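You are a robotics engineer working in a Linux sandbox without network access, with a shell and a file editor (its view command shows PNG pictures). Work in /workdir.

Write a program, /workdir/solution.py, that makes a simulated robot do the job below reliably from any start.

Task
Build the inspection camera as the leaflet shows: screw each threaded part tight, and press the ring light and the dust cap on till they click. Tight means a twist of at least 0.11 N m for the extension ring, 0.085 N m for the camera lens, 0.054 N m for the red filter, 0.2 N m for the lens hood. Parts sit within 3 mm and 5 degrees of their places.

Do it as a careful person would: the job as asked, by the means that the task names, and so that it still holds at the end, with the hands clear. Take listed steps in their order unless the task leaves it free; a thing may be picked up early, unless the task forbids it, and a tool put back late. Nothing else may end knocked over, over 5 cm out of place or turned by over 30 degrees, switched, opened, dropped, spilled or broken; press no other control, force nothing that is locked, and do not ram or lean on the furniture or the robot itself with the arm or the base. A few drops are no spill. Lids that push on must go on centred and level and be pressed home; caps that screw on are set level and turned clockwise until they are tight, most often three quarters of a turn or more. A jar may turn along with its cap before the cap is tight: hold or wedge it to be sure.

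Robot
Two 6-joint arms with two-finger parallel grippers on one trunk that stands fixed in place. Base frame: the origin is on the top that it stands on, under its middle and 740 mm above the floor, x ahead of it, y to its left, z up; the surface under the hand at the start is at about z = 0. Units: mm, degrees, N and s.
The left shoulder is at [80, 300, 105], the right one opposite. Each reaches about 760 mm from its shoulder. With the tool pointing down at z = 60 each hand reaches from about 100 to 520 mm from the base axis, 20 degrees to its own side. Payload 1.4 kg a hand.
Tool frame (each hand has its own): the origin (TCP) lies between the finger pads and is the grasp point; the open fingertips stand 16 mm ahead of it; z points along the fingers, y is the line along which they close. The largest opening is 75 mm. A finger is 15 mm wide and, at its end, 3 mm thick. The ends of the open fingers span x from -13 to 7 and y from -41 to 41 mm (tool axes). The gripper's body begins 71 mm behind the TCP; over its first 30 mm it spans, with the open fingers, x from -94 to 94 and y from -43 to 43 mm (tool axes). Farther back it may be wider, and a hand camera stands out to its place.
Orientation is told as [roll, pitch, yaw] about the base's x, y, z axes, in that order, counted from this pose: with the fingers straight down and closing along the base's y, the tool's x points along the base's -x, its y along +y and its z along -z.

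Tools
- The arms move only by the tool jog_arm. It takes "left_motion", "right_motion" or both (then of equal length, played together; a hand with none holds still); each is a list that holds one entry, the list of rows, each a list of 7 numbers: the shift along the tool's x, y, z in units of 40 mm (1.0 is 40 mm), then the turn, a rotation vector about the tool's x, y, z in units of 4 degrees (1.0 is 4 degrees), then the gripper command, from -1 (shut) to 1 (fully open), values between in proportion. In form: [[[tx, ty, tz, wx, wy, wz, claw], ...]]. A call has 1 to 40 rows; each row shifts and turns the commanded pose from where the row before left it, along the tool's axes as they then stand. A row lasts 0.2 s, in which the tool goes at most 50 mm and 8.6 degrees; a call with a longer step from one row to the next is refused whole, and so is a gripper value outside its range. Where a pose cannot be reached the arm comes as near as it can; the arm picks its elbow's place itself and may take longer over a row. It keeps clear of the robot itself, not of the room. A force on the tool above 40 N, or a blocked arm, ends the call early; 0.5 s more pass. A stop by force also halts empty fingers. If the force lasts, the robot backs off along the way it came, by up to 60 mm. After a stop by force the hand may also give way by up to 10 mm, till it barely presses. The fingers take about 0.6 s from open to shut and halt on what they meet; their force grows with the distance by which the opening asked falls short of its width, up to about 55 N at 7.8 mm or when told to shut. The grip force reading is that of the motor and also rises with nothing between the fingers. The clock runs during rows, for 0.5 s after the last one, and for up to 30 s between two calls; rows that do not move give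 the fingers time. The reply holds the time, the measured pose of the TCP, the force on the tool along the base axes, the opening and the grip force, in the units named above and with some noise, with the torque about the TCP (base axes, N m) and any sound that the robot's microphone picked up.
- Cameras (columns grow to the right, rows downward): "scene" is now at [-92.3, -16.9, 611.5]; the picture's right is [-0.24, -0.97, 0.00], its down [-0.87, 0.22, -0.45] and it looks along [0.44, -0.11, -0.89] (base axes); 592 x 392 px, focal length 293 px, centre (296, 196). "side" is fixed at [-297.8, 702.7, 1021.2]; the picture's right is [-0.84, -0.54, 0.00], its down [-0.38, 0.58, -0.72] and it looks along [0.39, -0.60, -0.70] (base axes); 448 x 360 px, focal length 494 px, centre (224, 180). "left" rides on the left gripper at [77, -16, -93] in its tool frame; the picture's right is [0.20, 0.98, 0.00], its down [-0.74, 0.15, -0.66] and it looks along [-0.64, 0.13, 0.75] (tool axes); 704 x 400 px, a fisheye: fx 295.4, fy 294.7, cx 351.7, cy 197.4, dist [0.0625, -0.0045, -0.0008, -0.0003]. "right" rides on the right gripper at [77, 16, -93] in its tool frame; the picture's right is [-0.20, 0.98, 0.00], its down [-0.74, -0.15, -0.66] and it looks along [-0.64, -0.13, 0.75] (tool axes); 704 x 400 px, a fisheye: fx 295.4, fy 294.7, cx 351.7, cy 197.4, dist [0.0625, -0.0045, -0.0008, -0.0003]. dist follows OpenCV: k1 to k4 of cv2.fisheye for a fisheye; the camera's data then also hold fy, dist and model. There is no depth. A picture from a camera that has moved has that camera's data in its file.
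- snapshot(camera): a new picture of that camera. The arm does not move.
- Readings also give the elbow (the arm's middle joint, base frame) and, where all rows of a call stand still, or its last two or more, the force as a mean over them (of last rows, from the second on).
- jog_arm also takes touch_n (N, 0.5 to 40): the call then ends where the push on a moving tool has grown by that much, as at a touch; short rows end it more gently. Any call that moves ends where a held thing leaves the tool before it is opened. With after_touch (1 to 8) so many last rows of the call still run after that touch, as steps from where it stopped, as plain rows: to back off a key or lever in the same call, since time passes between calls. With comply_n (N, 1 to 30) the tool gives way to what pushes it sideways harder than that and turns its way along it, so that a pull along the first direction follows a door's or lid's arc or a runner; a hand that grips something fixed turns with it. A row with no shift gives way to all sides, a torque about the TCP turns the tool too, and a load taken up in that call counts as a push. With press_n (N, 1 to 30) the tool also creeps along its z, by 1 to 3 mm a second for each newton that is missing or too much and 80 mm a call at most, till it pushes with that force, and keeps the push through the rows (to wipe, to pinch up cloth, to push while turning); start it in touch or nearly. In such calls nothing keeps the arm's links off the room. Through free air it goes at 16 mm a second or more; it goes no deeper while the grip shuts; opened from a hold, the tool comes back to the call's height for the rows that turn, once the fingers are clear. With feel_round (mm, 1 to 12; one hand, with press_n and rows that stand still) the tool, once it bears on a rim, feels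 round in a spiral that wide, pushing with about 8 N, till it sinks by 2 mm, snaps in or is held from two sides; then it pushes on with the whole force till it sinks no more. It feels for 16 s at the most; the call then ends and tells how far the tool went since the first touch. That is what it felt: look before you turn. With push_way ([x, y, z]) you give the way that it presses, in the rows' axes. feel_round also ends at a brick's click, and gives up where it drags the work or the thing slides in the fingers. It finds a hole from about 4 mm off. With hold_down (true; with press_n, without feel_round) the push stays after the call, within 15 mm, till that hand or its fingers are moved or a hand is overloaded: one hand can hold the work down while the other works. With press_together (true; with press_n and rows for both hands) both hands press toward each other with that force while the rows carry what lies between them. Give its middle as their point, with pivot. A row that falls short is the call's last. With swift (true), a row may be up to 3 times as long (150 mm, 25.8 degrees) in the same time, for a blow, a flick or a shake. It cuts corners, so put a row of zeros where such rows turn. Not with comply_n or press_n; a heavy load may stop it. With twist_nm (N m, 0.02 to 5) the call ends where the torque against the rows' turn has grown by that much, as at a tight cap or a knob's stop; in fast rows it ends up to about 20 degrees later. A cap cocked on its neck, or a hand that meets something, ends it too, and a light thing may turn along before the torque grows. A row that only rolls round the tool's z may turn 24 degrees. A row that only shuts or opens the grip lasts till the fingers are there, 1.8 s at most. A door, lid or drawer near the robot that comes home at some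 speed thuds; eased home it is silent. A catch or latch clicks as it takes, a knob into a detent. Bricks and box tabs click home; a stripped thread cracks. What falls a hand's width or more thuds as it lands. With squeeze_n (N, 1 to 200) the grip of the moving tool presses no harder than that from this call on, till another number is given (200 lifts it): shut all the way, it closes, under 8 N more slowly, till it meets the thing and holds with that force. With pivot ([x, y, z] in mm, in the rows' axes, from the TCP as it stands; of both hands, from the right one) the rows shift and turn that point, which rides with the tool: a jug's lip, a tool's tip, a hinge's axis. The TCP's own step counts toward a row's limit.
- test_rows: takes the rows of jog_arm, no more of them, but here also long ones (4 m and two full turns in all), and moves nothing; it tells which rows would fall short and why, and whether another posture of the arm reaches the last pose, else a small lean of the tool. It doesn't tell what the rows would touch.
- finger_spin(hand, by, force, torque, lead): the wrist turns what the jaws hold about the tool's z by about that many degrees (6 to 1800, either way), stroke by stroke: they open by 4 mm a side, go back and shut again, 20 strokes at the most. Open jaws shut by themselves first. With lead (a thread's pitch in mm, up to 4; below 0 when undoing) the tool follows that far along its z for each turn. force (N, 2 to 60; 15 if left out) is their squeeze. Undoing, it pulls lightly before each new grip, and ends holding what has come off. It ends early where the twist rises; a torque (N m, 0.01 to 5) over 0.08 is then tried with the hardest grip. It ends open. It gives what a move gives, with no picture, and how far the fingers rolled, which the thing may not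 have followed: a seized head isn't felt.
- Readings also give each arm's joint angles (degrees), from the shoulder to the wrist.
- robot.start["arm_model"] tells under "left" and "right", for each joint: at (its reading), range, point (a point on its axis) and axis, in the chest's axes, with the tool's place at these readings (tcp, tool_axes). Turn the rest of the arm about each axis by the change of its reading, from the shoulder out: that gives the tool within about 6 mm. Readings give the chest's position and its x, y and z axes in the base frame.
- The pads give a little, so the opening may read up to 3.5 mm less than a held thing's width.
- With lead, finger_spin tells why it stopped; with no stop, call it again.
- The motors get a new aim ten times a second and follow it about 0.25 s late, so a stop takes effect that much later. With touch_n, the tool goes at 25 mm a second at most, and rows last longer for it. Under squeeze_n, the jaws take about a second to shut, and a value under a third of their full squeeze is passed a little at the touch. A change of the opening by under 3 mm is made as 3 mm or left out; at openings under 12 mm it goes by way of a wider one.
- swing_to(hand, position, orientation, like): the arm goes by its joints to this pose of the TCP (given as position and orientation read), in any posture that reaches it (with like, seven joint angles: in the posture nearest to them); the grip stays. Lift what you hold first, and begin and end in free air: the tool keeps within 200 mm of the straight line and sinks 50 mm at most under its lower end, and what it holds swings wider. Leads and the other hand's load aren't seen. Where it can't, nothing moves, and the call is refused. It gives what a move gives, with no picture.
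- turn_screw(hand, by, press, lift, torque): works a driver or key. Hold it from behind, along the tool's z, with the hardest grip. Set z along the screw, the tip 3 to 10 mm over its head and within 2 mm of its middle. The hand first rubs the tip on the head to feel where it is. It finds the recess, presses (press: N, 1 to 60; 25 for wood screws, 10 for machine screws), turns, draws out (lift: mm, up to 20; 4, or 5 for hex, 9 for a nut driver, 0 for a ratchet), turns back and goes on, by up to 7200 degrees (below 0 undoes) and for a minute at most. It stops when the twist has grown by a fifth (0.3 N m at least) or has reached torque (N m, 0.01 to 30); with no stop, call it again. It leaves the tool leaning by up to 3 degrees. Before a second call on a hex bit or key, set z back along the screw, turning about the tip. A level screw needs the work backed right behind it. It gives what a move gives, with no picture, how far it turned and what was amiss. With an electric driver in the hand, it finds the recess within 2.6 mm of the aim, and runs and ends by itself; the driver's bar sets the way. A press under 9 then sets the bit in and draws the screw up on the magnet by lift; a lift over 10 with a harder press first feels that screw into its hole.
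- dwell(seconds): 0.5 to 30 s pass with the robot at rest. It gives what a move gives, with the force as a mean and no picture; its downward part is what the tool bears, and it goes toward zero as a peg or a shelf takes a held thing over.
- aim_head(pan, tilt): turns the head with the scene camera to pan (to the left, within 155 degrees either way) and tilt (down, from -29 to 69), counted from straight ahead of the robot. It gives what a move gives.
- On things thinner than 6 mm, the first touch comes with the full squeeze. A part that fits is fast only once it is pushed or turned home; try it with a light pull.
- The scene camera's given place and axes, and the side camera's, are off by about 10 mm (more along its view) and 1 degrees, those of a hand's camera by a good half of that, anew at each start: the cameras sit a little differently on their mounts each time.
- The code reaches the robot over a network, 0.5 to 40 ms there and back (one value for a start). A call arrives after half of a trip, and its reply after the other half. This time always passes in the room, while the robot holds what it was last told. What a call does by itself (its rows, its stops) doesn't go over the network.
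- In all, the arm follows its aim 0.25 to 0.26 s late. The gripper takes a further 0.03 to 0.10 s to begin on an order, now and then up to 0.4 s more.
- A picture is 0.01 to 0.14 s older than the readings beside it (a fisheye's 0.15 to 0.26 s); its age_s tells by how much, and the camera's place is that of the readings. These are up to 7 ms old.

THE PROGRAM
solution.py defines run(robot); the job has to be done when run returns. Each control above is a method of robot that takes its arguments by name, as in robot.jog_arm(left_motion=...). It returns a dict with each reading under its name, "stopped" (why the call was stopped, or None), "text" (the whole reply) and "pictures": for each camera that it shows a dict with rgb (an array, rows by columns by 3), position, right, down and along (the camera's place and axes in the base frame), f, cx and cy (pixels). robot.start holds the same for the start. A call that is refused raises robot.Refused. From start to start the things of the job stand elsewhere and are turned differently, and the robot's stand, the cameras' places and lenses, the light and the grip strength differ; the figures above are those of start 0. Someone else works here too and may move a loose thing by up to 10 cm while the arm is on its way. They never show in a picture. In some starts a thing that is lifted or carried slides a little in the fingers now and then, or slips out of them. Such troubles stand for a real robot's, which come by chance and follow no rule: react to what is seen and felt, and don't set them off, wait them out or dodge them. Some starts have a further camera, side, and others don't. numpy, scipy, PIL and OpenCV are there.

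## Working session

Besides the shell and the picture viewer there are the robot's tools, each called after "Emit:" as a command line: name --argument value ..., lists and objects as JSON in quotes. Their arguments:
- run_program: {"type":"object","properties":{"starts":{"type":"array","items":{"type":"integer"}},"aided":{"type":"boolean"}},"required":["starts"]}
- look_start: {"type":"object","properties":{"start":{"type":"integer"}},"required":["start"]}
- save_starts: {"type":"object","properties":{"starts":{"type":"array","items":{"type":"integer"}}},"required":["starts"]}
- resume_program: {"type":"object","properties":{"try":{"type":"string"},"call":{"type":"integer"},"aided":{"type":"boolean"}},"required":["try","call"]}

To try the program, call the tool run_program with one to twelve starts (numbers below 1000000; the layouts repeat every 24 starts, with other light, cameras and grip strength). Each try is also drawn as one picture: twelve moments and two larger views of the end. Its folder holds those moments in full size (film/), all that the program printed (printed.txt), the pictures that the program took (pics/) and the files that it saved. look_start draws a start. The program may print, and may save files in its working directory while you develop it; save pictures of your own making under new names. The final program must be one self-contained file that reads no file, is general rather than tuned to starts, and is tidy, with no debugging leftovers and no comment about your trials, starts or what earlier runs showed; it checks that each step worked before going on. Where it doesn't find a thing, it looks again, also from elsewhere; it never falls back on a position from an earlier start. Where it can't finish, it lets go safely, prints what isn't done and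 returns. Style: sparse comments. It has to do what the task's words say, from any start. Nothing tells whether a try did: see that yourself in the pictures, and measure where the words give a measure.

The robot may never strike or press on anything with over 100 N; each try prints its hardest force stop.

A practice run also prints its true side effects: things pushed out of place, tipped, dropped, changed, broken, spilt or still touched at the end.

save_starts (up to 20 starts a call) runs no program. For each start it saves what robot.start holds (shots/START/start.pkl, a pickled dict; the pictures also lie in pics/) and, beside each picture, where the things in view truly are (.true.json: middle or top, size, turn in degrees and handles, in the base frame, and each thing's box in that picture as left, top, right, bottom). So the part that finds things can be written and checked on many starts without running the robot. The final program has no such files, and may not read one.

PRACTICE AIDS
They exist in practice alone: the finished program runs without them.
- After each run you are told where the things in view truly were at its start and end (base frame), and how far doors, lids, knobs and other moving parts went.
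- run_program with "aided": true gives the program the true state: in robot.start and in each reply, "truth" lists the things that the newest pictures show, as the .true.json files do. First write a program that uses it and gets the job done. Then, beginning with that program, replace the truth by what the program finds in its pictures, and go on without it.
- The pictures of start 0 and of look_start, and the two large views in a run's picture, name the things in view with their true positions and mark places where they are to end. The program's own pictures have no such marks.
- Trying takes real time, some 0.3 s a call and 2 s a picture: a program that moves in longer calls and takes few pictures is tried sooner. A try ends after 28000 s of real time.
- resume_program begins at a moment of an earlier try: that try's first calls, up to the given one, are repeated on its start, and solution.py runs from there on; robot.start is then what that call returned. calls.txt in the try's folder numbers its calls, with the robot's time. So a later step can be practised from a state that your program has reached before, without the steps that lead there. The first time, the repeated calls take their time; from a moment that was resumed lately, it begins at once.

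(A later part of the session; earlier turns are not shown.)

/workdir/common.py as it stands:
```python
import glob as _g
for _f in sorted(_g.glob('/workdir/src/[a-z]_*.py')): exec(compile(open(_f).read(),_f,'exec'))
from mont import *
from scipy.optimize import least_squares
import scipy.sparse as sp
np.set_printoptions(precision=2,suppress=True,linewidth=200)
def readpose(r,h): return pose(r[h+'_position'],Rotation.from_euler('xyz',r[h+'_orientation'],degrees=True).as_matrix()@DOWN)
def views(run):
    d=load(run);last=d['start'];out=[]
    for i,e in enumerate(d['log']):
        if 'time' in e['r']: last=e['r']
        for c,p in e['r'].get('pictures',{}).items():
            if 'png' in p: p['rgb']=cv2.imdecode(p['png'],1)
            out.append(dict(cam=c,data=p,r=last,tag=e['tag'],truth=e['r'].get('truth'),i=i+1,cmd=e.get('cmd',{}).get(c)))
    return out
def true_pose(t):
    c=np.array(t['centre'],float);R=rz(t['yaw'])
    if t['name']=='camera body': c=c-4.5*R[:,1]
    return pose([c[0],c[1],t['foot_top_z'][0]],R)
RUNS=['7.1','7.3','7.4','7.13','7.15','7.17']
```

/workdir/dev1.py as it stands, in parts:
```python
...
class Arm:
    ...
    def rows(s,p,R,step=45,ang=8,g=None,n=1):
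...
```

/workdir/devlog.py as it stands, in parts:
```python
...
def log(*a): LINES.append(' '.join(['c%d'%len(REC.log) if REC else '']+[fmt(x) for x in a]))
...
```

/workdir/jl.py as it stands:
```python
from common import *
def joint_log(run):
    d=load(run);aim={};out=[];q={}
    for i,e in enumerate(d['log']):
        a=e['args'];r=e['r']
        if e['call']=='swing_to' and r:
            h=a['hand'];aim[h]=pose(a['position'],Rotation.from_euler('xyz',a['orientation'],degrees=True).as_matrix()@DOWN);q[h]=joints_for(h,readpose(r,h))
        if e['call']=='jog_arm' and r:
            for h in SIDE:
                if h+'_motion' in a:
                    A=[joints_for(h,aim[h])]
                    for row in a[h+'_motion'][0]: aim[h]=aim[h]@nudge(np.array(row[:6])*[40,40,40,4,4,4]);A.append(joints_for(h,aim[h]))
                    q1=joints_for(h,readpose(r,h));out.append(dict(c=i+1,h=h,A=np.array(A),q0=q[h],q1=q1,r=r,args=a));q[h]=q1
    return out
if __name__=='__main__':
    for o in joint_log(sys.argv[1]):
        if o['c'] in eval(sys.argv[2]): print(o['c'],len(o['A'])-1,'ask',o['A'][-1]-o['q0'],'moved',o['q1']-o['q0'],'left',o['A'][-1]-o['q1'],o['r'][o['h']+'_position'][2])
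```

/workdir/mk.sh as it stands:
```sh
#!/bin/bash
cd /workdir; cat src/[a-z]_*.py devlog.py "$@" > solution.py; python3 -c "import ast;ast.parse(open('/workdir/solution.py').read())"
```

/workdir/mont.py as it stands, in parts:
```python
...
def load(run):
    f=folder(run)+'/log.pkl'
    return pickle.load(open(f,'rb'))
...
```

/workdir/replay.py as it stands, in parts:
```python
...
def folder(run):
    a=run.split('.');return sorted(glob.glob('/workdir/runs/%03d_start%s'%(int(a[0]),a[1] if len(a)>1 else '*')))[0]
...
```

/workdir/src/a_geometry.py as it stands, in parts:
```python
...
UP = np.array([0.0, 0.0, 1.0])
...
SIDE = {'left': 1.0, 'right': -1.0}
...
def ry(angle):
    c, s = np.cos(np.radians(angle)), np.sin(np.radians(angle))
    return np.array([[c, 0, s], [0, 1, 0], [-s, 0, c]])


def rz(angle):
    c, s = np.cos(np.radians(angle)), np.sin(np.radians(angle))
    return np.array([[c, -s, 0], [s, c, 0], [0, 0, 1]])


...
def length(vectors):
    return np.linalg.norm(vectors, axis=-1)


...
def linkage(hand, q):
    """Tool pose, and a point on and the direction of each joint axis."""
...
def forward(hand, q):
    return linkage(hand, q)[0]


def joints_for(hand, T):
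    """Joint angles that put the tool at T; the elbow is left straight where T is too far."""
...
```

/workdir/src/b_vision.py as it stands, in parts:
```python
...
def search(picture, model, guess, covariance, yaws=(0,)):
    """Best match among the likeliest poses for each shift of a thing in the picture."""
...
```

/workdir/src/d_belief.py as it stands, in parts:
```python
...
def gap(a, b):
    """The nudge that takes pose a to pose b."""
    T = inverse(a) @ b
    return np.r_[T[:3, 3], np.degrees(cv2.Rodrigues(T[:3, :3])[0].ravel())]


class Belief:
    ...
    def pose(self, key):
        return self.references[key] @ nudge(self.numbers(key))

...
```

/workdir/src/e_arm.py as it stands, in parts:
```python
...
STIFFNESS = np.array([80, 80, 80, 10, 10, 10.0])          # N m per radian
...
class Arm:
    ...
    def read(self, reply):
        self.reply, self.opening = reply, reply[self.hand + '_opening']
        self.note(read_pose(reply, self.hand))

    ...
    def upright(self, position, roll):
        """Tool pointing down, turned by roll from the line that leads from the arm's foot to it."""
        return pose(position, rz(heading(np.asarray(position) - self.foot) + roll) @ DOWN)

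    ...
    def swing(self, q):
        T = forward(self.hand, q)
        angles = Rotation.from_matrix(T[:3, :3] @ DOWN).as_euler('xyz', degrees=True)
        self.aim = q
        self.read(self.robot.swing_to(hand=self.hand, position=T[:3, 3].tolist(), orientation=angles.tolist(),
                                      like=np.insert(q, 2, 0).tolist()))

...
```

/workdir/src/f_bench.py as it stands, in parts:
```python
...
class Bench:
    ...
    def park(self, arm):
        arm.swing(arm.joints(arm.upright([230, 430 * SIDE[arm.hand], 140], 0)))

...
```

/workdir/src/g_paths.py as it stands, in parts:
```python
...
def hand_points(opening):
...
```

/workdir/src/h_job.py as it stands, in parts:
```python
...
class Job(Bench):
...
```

View /workdir/v/a.png

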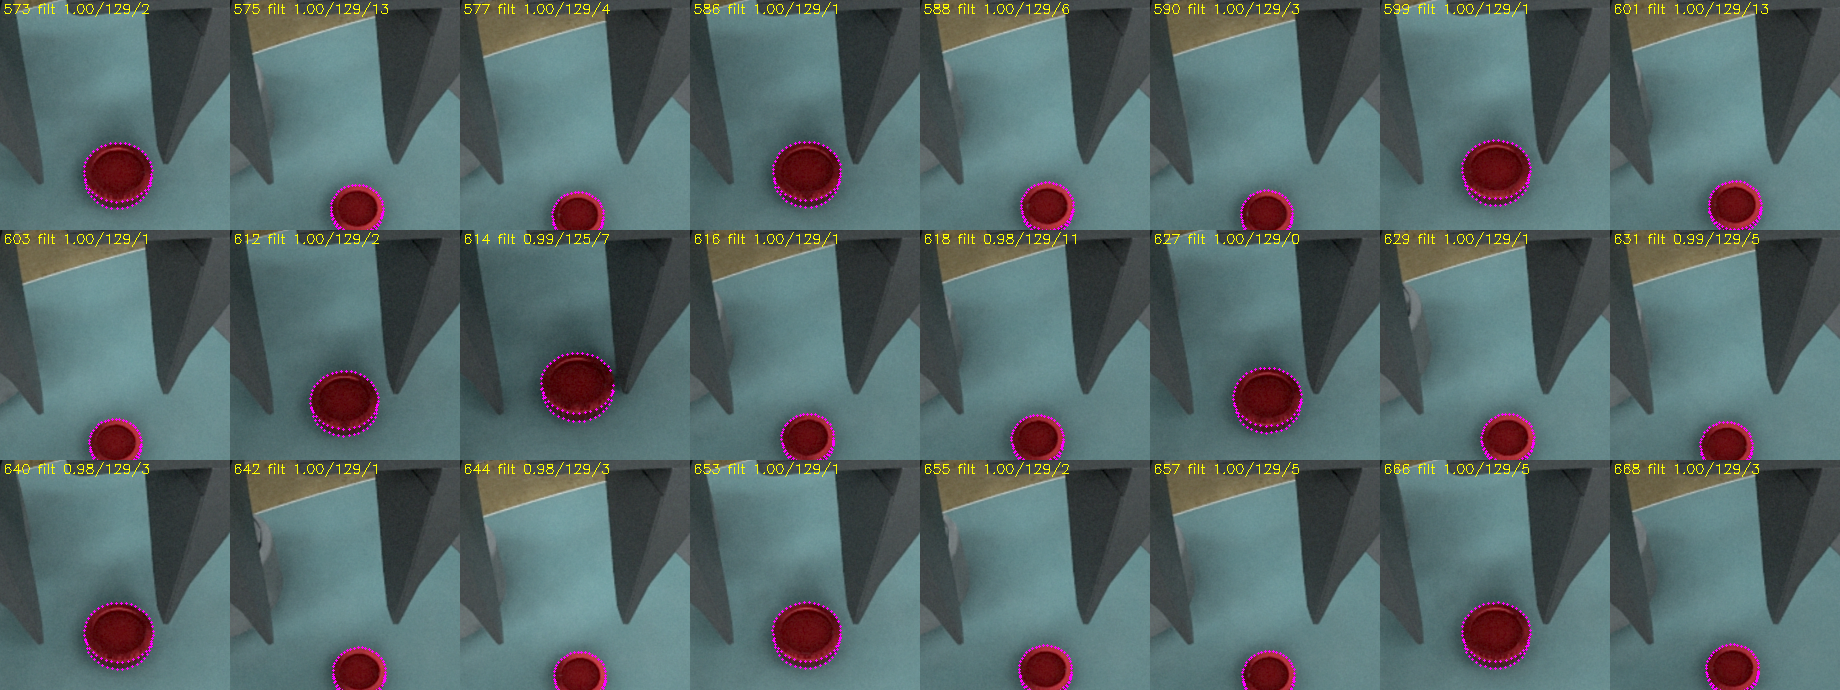

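```bash
cd /workdir; python3 jl.py 15.4 "range(604,612)" | cut -c1-170; python3 jl.py 15.6 "range(927,942)" | cut -c1-170; grep -c . runs/015_start4/dev.txt; grep "!" runs/015_start4/dev.txt | tail -2 | cut -c1-200
```

```text
604 7 ask [ -0.71   3.2    8.38 -11.45   0.68  -0.21] moved [  0.29   2.06   8.78 -10.97   0.23   0.28] left [-1.    1.14 -0.4  -0.48  0.45 -0.49] 46.9
605 5 ask [-0.81  0.56 -1.67  0.91 -0.62 -0.93] moved [-0.04  0.11 -0.02  0.11 -0.44 -0.23] left [-0.77  0.45 -1.66  0.8  -0.18 -0.7 ] 45.9
606 5 ask [-0.77 -0.13 -1.66  0.85  0.68 -0.7 ] moved [-0.01  0.02 -0.08  0.03  0.41 -0.11] left [-0.75 -0.15 -1.57  0.82  0.26 -0.59] 46.5
607 5 ask [-0.75 -0.15 -1.57  0.82 -0.08 -0.59] moved [ 0.03  0.02 -0.05  0.01 -0.1   0.03] left [-0.79 -0.17 -1.52  0.8   0.02 -0.62] 46.5
608 5 ask [-0.79 -0.17 -1.52  0.8   0.   -0.62] moved [-0.08  0.   -0.01 -0.    0.   -0.08] left [-0.71 -0.17 -1.52  0.81 -0.   -0.55] 46.5
609 5 ask [-0.71 -0.17 -1.52  0.81 -0.   -0.07] moved [ 0.04  0.01 -0.05  0.04 -0.    0.14] left [-0.75 -0.18 -1.47  0.77  0.   -0.22] 46.6
610 5 ask [-0.75 -0.18 -1.47  0.77  0.   -0.68] moved [ 0.02 -0.03  0.02  0.    0.   -0.08] left [-0.77 -0.16 -1.49  0.76  0.   -0.6 ] 46.7
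611 5 ask [-0.77 -0.16 -1.49  0.76  0.   -0.6 ] moved [ 0.01 -0.05  0.07 -0.12  0.02  0.  ] left [-0.78 -0.11 -1.56  0.88 -0.02 -0.61] 46.7
927 5 ask [-0.82  1.35  2.36 -3.14  1.35 -1.12] moved [-0.4   0.4   2.   -2.07  0.36 -0.41] left [-0.42  0.94  0.36 -1.07  0.99 -0.71] 143.1
929 5 ask [ 0.15 -0.04 -0.3  -0.78  1.42  0.1 ] moved [ 0.32 -0.02 -0.03 -0.14  0.89  0.08] left [-0.17 -0.02 -0.27 -0.65  0.54  0.02] 144.1
930 5 ask [-0.81 -0.19  0.62 -1.2  -1.34  0.63] moved [-0.43 -0.07  0.93 -0.64 -0.96  0.41] left [-0.39 -0.12 -0.31 -0.56 -0.38  0.22] 139.5
931 5 ask [-0.38 -0.12 -1.16 -0.06 -0.06 -0.62] moved [ 0.02  0.03 -0.08  0.03  0.09 -0.28] left [-0.4  -0.15 -1.08 -0.09 -0.15 -0.34] 139.8
932 5 ask [-0.4  -0.15 -1.08 -0.59 -0.66  0.03] moved [-0.13 -0.04  0.   -0.39 -0.4  -0.03] left [-0.27 -0.11 -1.09 -0.19 -0.26  0.05] 139.8
933 5 ask [-0.27 -0.11 -1.09  0.82  0.76  0.05] moved [ 0.07  0.05 -0.1   0.18  0.33 -0.04] left [-0.33 -0.16 -0.99  0.64  0.43  0.1 ] 140.2
934 5 ask [-0.33 -0.16 -0.99  0.73  0.63  0.57] moved [-0.05 -0.07  0.02  0.02  0.22  0.54] left [-0.28 -0.09 -1.01  0.71  0.41  0.03] 140.6
935 5 ask [-0.28 -0.1  -1.01  0.71 -0.62 -0.85] moved [-0.06 -0.06  0.08 -0.05 -0.44 -0.55] left [-0.22 -0.04 -1.09  0.76 -0.18 -0.3 ] 140.2
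937 5 ask [-0.29 -0.66 -1.14  0.25  0.78  0.61] moved [-0.02  0.06 -0.17  0.04  0.42  0.56] left [-0.27 -0.72 -0.97  0.21  0.36  0.05] 141.0
938 5 ask [-0.27 -0.13 -0.97  0.72 -0.03 -0.82] moved [ 0.05  0.02 -0.    0.07 -0.   -0.45] left [-0.32 -0.15 -0.96  0.65 -0.03 -0.38] 140.9
939 5 ask [-0.32 -0.15 -0.96  0.65 -0.03  0.03] moved [-0.02 -0.01 -0.01  0.02 -0.   -0.02] left [-0.29 -0.14 -0.95  0.63 -0.03  0.05] 141.0
940 5 ask [-0.29 -0.14 -0.95  0.63 -0.03  0.05] moved [-0.   -0.05  0.04 -0.08 -0.02  0.1 ] left [-0.29 -0.09 -0.99  0.71 -0.02 -0.05] 141.1
941 5 ask [-0.29 -0.09 -0.99  0.71 -0.02 -0.03] moved [-0.02  0.01 -0.03  0.02 -0.   -0.02] left [-0.27 -0.09 -0.96  0.69 -0.02 -0.01] 141.2
308
c283   ! jog_arm stopped in row 33 (left hand): the torque grew by the amount asked; the commanded pose is now the measured one 
c358   ! jog_arm stopped in row 33 (left hand): the torque grew by the amount asked; the commanded pose is now the measured one 
```

```bash
cd /workdir; cat > t1.py <<'E'
from jl import *
for run,sel in(('15.4',[405,407,409,604,606,610]),('15.6',[927,931,940])):
    for o in joint_log(run):
        if o['c'] in sel:
            r=o['r'];h=o['h'];F=np.array(r.get(h+'_mean force',r[h+'_ft_force']));M=np.array(r[h+'_ft_torque'])
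            T,P,A=linkage(h,o['q1']);tau=np.array([a@(np.cross((T[:3,3]-p)/1000,F)+M) for p,a in zip(P,A)])
            print(o['c'],F,'lag from force',-np.degrees(tau/STIFFNESS),'left',o['A'][-1]-o['q1'],o['q1'].round())
# lag at the end of long free moves, by joint and direction
for run in ['13.1','13.3','13.5','13.6','13.7','13.9','15.4','15.6']:
  L=joint_log(run)
  for h in SIDE:
    out=[]
    for j in range(6):
        for s in(1,-1):
            v=[(o['A'][-1]-o['q1'])[j] for o in L if o['h']==h and len(o['A'])>6 and not o['r']['stopped'] and s*(o['A'][-4]-o['A'][-6])[j]>.6 and np.allclose(o['A'][-1],o['A'][-4]) and abs(o['r'][h+'_ft_force'][2])<6]
            out.append('%.2f'%np.median(v) if len(v)>2 else '  - ')
    print(run,h[0],' | '.join(out[2*j]+' '+out[2*j+1] for j in range(6)))
E
python3 t1.py
```

```text
405 [1.73 0.53 0.47] lag from force [-0.06  0.07  0.4   2.66  0.57 -0.26] left [-0.41 -1.03  1.06  0.88 -0.1   0.79] [-35.  -2. 103.  82.  90.   1.]
407 [-0.05 -2.36 -0.95] lag from force [ 0.14 -0.22 -0.56 -2.93  0.21 -0.81] left [-0.34  1.74 -3.36  1.25  0.44 -1.04] [ 87.  24.  82.  76.  93. -80.]
409 [ 0.1  -0.33  0.84] lag from force [ 0.03  0.16  0.03 -0.8  -0.2   0.06] left [-0.41  1.5  -0.53 -0.53  1.19  0.7 ] [ 88.  26.  91.  64.  93. -79.]
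604 [0.04 0.16 1.07] lag from force [-0.03  0.24  0.18 -0.11  0.02  0.29] left [-1.    1.14 -0.4  -0.48  0.45 -0.49] [ 87.  26.  91.  64.  94. -79.]
606 [-0.5 -0.1 -0.7] lag from force [-0.13 -0.17 -0.13  0.01  0.68 -0.  ] left [-0.75 -0.15 -1.57  0.82  0.26 -0.59] [ 87.  26.  91.  64.  94. -79.]
610 [ 0.1 -0.9 -0.1] lag from force [ 0.06 -0.07 -0.21 -1.25 -0.27 -0.16] left [-0.77 -0.16 -1.49  0.76  0.   -0.6 ] [ 87.  26.  91.  64.  94. -79.]
927 [-0.16 -0.11 -0.29] lag from force [-0.02 -0.08 -0.11 -0.45  0.31 -0.03] left [-0.42  0.94  0.36 -1.07  0.99 -0.71] [  75.    5.   95.   77.   91. -102.]
931 [-0.6 -0.1 -1.6] lag from force [-0.13 -0.33 -0.35 -0.52  0.95  0.07] left [-0.4  -0.15 -1.08 -0.09 -0.15 -0.34] [  74.    5.   96.   76.   91. -102.]
940 [-0.5 -1.6 -2.1] lag from force [ 0.02 -0.38 -0.66 -2.34  0.77 -0.22] left [-0.29 -0.09 -0.99  0.71 -0.02 -0.05] [  74.    5.   96.   76.   91. -102.]
13.1 l 0.26 -0.42 | 1.00 -1.18 | 0.57 -1.35 | 1.15 -0.99 |   -    -  | 1.12 -0.81
13.1 r 0.45 -0.50 | 0.86 -1.35 | 0.81 -1.23 | 1.10 -1.20 |   -    -  | 0.86 -0.82
13.3 l 0.32 -0.50 | 0.88 -1.41 | 0.90 -1.34 | 0.77 -1.56 |   -    -  | 0.66 -0.92
13.3 r 0.51 -0.41 | 1.11 -1.17 | 0.61 -1.43 | 1.21 -0.90 |   -    -  | 0.79 -0.69
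13.5 l 0.22 -0.33 | 0.94 -1.34 | 0.87 -1.13 | 1.10 -1.24 |   -    -  | 0.63 -0.77
13.5 r 0.48 -0.40 | 0.82 -1.06 | 0.92 -1.29 | 0.91 -1.20 |   -    -  | 0.83 -0.75
13.6 l 0.40 -0.31 | 0.98 -1.15 | 0.69 -1.26 | 1.13 -0.90 |   -    -  | 0.91 -0.96
13.6 r 0.40 -0.38 | 1.27 -1.60 | 0.70 -1.28 | 1.26 -1.26 |   -    -  | 0.87 -0.81
13.7 l 0.36 -0.28 | 1.08 -0.97 | 0.87 -1.40 | 0.83 -0.81 |   -    -  | 0.88 -0.79
13.7 r 0.22 -0.36 | 1.05 -1.36 | 0.85 -1.48 | 1.07 -1.09 |   -    -  | 0.82 -0.80
13.9 l 0.44   -  | 1.14 -1.26 | 0.78 -1.32 | 1.27 -1.14 |   -    -  | 0.90 -0.79
13.9 r 0.32 -0.39 | 0.97 -1.38 | 0.93 -1.26 | 1.15 -1.19 |   -    -  | 0.63 -0.99
15.4 l 0.43   -  | 1.27 -1.33 | 0.71 -1.42 | 0.98 -1.17 | 1.00   -  | 0.93   - 
15.4 r   -  -0.45 | 1.21 -1.51 | -0.41 -2.69 | 1.72 -0.48 |   -    -  | 1.03   - 
15.6 l 0.17 -0.40 | 1.13 -1.46 | 0.99 -1.07 | 0.79 -0.90 | 0.77   -  | 0.99 -1.04
15.6 r 0.27 -0.36 | 0.83 -1.39 | 0.92 -1.48 | 1.22 -1.13 |   -    -  | 0.87 -0.86
```

```bash
cd /workdir; cat > t1.py <<'E'
from jl import *
d=load('15.4')
for o in joint_log('15.4'):
    if o['c'] in (402,404,405,406,407):
        print(o['c'],len(o['A']),o['r']['time'],[k for k in o['r'] if not k.startswith(('left_','right_'))],'left',o['A'][-1]-o['q1'],o['A'].min(0).round(),o['A'].max(0).round())
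        if o['c']in(404,405,406,407): print(np.array([np.r_[forward('left',a)[:3,3],a[5]] for a in o['A'][::5]]).round().astype(int).tolist())
E
python3 t1.py
```

```text
402 10 589.4 ['stopped', 'text', 'time', "left joints allow a turn about the tool's z of", 'chest position', 'chest axes', 'head pan, tilt', 'truth', 'pictures'] left [ 0.12 -0.5   1.87 -2.62 -0.31  0.29] [  75.   19.   84.   64.   88. -116.] [  75.   22.   99.   81.   89. -116.]
404 41 598.4 ['stopped', 'text', 'time', "left joints allow a turn about the tool's z of", 'chest position', 'chest axes', 'head pan, tilt', 'truth', 'pictures'] left [-0.43 -1.03  1.06  0.88 -0.11  0.87] [ -35.   -3.   93.   64.   88. -116.] [ 81.  19. 104.  83.  90.   2.]
[[187, -42, 53, -116], [155, -3, 128, -105], [199, 39, 138, -91], [257, 104, 140, -73], [293, 177, 143, -56], [303, 252, 143, -39], [290, 322, 143, -23], [257, 380, 143, -8], [221, 411, 144, 2]]
405 3 599.3 ['stopped', 'text', 'time', "left joints allow a turn about the tool's z of", 'chest position', 'chest axes', 'head pan, tilt', 'truth', 'pictures'] left [-0.41 -1.03  1.06  0.88 -0.1   0.79] [-35.  -3. 104.  83.  90.   2.] [-35.  -3. 104.  83.  90.   2.]
[[221, 411, 144, 2]]
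407 41 608.7 ['stopped', 'text', 'time', "right joints allow a turn about the tool's z of", 'chest position', 'chest axes', 'head pan, tilt', 'truth', 'pictures'] left [-0.34  1.74 -3.36  1.25  0.44 -1.04] [-37.  -4.  79.  75.  93. -81.] [ 87.  26. 104.  83.  95.  -1.]
[[214, 435, 141, -1], [259, 387, 141, -15], [284, 315, 141, -28], [283, 237, 149, -41], [252, 166, 147, -55], [203, 104, 149, -69], [153, 35, 141, -79], [143, -47, 111, -80], [136, -68, 101, -81]]
```

```bash
cd /workdir; cat > e11.py <<'E'
def main(robot):
    import re
    job=Job(robot);arm=job.arms[0];data=[]
    for a in job.arms: job.park(a)
    def probe(poses,op=0.5):
        at=forward('left',arm.aim);rows=[]
        for T in poses: rows.append((gap(at,T)/[40,40,40,4,4,4]).tolist()+[op]);at=T
        t=robot.test_rows(left_motion=[rows])['text'];m=re.search(r'\(row (\d+): ([^;]*)',t)
        data.append((poses,int(m[1])-1 if m else None,m[2] if m else '',op,arm.opening))
        return (int(m[1])-1,m[2][-4:]) if m else (-1,'none')
    for bearing in (-45,30,80):
      arm.swing(joints_for('left',arm.upright(arm.foot+rz(bearing)@[230,0,110],0)))
      for lean,z in ((0,20),(0,60),(0,100),(0,140),(-30,20),(30,20),(30,60),(30,100),(38,20),(20,20)):
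        out=[]
        for roll in range(-108,109,36):
            R=[230]+list(range(190,40,-5));k,why=probe([arm.upright(arm.foot+rz(bearing)@[r,0,z],roll)@pose(axes=ry(lean)) for r in R]);out.append('%d%s'%(R[k],'' if why=='body' else '*'))
        log('MIN',bearing,lean,z,*out)
    arm.swing(joints_for('left',arm.upright([200,100,110],0)))
    for a in (-20,20,60):
      for z in (20,60,100,140):
        out=[]
        for roll in range(-108,109,36):
            R=[220]+list(range(190,40,-5));k,why=probe([arm.upright(rz(a)@[r,0,z],roll) for r in R]);out.append('%d%s'%(R[k],'' if why=='body' else '*'))
        log('POLE',a,z,*out)
    pickle.dump(data,open('probe.pkl','wb'))
E
./mk.sh e11.py
```

```text
(no output)
```

Emit:
run_program --starts '[6]' --aided true

```text
start 6: the program ran to its end; ended at 11 s after 300 calls; force stops 0; side effects: none; picture: runs/016_start6/film.png
truly, at the start (base frame, mm): camera body middle [211.0, -147.0, 24.0], turned 159.0 degrees; diffuser ring middle [306.0, -173.0, 6.0], turned -93.0 degrees; extension ring middle [127.0, 131.0, 8.0], turned -81.0 degrees; camera lens middle [393.0, 132.0, 19.0], turned 18.0 degrees; red filter middle [261.0, 133.0, 6.0], turned -8.0 degrees; ring light middle [389.0, -297.0, 29.0], turned 105.0 degrees; lens hood middle [299.0, 56.0, 11.0], turned -59.0 degrees; dust cap middle [389.0, -39.0, 10.0], turned -114.0 degrees; leaflet middle [565.0, -77.0, 133.0], turned -91.0 degrees
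truly, at the end (base frame, mm): camera body middle [211.0, -147.0, 24.0], turned 159.0 degrees; diffuser ring middle [306.0, -173.0, 6.0], turned -93.0 degrees; extension ring middle [127.0, 131.0, 8.0], turned -81.0 degrees; camera lens middle [393.0, 132.0, 19.0], turned 18.0 degrees; red filter middle [261.0, 133.0, 6.0], turned -8.0 degrees; ring light middle [389.0, -297.0, 29.0], turned 105.0 degrees; lens hood middle [299.0, 56.0, 11.0], turned -59.0 degrees; dust cap middle [389.0, -39.0, 10.0], turned -114.0 degrees; leaflet middle [565.0, -77.0, 133.0], turned -91.0 degrees
```

```bash
cd /workdir; cut -d' ' -f2- runs/016*/dev.txt | cut -c1-100
```

```text
MIN -45 0 20 155 130 140 160 85 120 135
MIN -45 0 60 130 120 125 140 85 120 130
MIN -45 0 100 115 105 85 100 85 110 115
MIN -45 0 140 130* 100* 85* 80* 85* 100* 130*
MIN -45 -30 20 190* 130 140 190 170 130 230*
MIN -45 30 20 175 135 115 95 65 85 125
MIN -45 30 60 135 125 115 100 75 105 130
MIN -45 30 100 120 100 230* 230* 230* 100 120
MIN -45 38 20 175 135 110 85 60 80 120
MIN -45 20 20 175 135 120 120 65 105 125
MIN 30 0 20 135 120 140 160 105 120 135
MIN 30 0 60 130 120 125 140 90 120 130
MIN 30 0 100 115 105 85 100 85 110 115
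MIN 30 0 140 130* 100* 85* 80* 85* 100* 130*
MIN 30 -30 20 190* 125 180 190 120 130 190*
MIN 30 30 20 115 90 105 95 95 115 160
MIN 30 30 60 130 105 90 85 90 105 130
MIN 30 30 100 120 100 230* 230* 230* 100 120
MIN 30 38 20 110 95 90 80 90 120 160
MIN 30 20 20 120 105 120 115 100 115 160
MIN 80 0 20 160 150 140 160 130 160 170
MIN 80 0 60 150 145 125 140 130 145 150
MIN 80 0 100 115 105 85 100 85 110 115
MIN 80 0 140 130* 100* 85* 80* 85* 100* 130*
MIN 80 -30 20 230* 170 140 190 160 165 190*
MIN 80 30 20 165 140 105 95 125 150 175
MIN 80 30 60 150 145 120 110 135 145 160
MIN 80 30 100 120 100 230* 230* 230* 100 120
MIN 80 38 20 165 135 90 95 125 150 175
MIN 80 20 20 160 140 120 115 125 155 175
POLE -20 20 125 125 100 95 85 90 75
POLE -20 60 100 105 90 85 70 85 75
POLE -20 100 90 100 70 70 45 75 45*
POLE -20 140 70 220* 220* 220* 220* 220* 45*
POLE 20 20 130 125 125 105 95 70 90
POLE 20 60 115 100 105 90 90 70 75
POLE 20 100 105 90 95 70 70 60 60
POLE 20 140 90 75 80 45 45 45 45
POLE 60 20 220 220 220 220 110 220 220
POLE 60 60 220 220 220 220 90 220 220
POLE 60 100 90 115 95 115 70 70 80
POLE 60 140 220* 105 85 100 55 50 220*
```

```bash
cd /workdir; cat > t1.py <<'E'
from common import *
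D=pickle.load(open(folder('16')+'/probe.pkl','rb'))
B=[];OK=[];info=[]
for n,(poses,k,why,op,o) in enumerate(D):
    if k is None: OK.append(poses[-1]);continue
    if why.endswith('body') and k>0:
        T=poses[k].copy();T[:3,3]=(poses[k][:3,3]+poses[k-1][:3,3])/2 if k>1 else T[:3,3]
        if k>1: B.append(T);info.append(n)
    if k>2: OK.append(poses[k-2])
B=np.array(B);OK=np.array(OK);foot=np.array([60,300,0])
def sdbox(p,h): q=np.abs(p)-h;return length(np.maximum(q,0))+np.minimum(q.max(-1),0)
def cl(x,Ts):
    S=x[8:].reshape(-1,4);p=np.einsum('nij,kj->nki',Ts[:,:3,:3],S[:,:3])+Ts[:,None,:3,3]
    d=np.min([sdbox(p-foot,x[:3]),length(p-foot-np.minimum(p[...,2:],x[4])*UP)-x[3],sdbox(p,np.array([x[5],x[5],x[6]])),np.hypot(p[...,0]+.22*(p[...,2]-50),p[...,1])-x[7]],0)
    return (d-S[:,3]).min(1)
best=None;rng=np.random.default_rng(0)
x0=np.r_[38,102,70,50,110,50,60,22, 0,30,0,15, 0,-30,0,15, 0,35,-60,25, 0,-35,-60,25, 75,-20,-100,30, -70,0,-70,25, -44,0,-166,45]
for it in range(25):
    s=least_squares(lambda x:np.r_[cl(x,B),np.minimum(cl(x,OK),0),(x-x0)*.04],x0+rng.normal(0,9,len(x0)),loss='soft_l1',f_scale=3,max_nfev=60)
    if best is None or s.cost<best.cost: best=s
x=best.x;print(x[:8].round(),x[8:].reshape(-1,4).round());e=cl(x,B);print(np.percentile(e,[0,5,50,95,100]),len(B),cl(x,OK).min())
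E
export OMP_NUM_THREADS=1; time python3 t1.py
```

```text
[ 25.  92.  77.  47. 120.  32.  79.  14.] [[  -1.   47.  -39.   26.]
 [  -6.  -33.   -2.   23.]
 [ -26.   31.  -76.   46.]
 [   0.  -66.  -26.    8.]
 [  89.  -23.  -74.   15.]
 [ -73.   28.  -97.   44.]
 [ -59.  -38. -103.   50.]]
[-14.39  -6.43   0.14   6.37  18.99] 234 -8.176935272882421
real	0m40.038s
user	0m39.884s
sys	0m0.088s
```

```bash
cd /workdir; python3 - <<'E'
s=open('t1.py').read();s=s[:s.index('def cl(')]+'''
P=hand_points(56)
def cl(x,Ts):
    p=np.einsum('nij,kj->nki',Ts[:,:3,:3],P)+Ts[:,None,:3,3];rel=p-foot
    return np.min([(np.abs(rel)-x[:3]).max(-1),np.maximum(length(rel[...,:2])-x[3],p[...,2]-x[4]),length(rel[...,:2])-x[5],np.maximum(length(p[...,:2])-x[6],p[...,2]-x[7]),np.maximum(length(p[...,:2])-x[8],p[...,2]-x[9]),np.hypot(p[...,0]+.22*(p[...,2]-50),p[...,1])-x[10]],0).min(1)
from scipy.optimize import minimize
x0=np.array([45,108,70,72,130,52,70,70,50,120,24.])
def f(x):
    e=cl(x,B);return np.mean(np.where(e>0,25*e,-e))
x=minimize(f,x0,method='Powell',options=dict(maxfev=1500),bounds=[(a*.6,a*1.5) for a in x0]).x;e=cl(x,B);print(x.round(),np.percentile(e,[0,5,25,50,75,95,100]))
d=load('16');print([e['r'] for e in d['log'] if e['call']=='test_rows'][3])
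''';open('t1.py','w').write(s)
E
export OMP_NUM_THREADS=1; time python3 t1.py | cut -c1-700; python3 - <<'E'
import json,numpy as np,glob
for s in range(24):
    seen={}
    for f in glob.glob(f'/workdir/shots/{s}/pics/*.true.json'):
        j=json.load(open(f));j=j if isinstance(j,list) else j.get('things',j)
        for t in j: seen[t['name']]=t.get('centre',t.get('middle'))
    o=[]
    for n,c in seen.items():
        for y in(300,-300):
            r=np.hypot(c[0]-60,c[1]-y)
            if r<150: o.append('%s r%d b%d'%(n[:6],r,np.degrees(np.arctan2((c[1]-y)*np.sign(y),c[0]-60))))
        if np.hypot(*c[:2])<130: o.append('%s pole %d,%d'%(n[:6],c[0],c[1]))
    if o: print(s,o,end='; ')
E
```

```text
[ 52. 117.  80.  80. 126.  49.  57. 105.  59. 147.  28.] [-53.51 -40.06 -22.44 -12.47  -6.67  -0.     4.97]
{'stopped': None, 'text': "left hand would fall short: row 8, 9, 10, 11, 12, 13, 14, 15, 16, 17, 18, 19, 20, 21, 22, 23, 24, 25, 26, 27, 28, 29, 30, 31 (row 8: the arm would meet the robot's body; short by 4.0 mm and 0.0 degrees; no clear posture reaches the last pose from here)", 'left hand would fall short': "row 8, 9, 10, 11, 12, 13, 14, 15, 16, 17, 18, 19, 20, 21, 22, 23, 24, 25, 26, 27, 28, 29, 30, 31 (row 8: the arm would meet the robot's body; short by 4.0 mm and 0.0 degrees; no clear posture reaches the last pose from here)", 'truth': [{'name': 'camera body', 'centre': [211.0, -147.0, 24.0], 'size': [56.0, 65.0, 48.0], 'yaw': 159.0, 'tilt': 0, 'foot_top_z': [0.0, 48.0]}, {'name': 'di
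3 ['red fi r131 b-40']; 5 ['camera pole 120,-11', 'diffus r149 b-50', 'dust c r124 b-3']; 8 ['ring l r124 b25']; 9 ['ring l pole 87,-90']; 10 ['diffus r96 b-36', 'extens pole 104,-28']; 13 ['lens h r148 b-69']; 16 ['extens r138 b-47', 'lens h pole 60,-84']; 19 ['extens r128 b-64']; 20 ['diffus r123 b10', 'dust c r126 b-8']; 21 ['lens h pole 82,93']; 23 ['camera pole 90,12']; 
real	0m15.967s
user	0m14.431s
sys	0m1.518s
```

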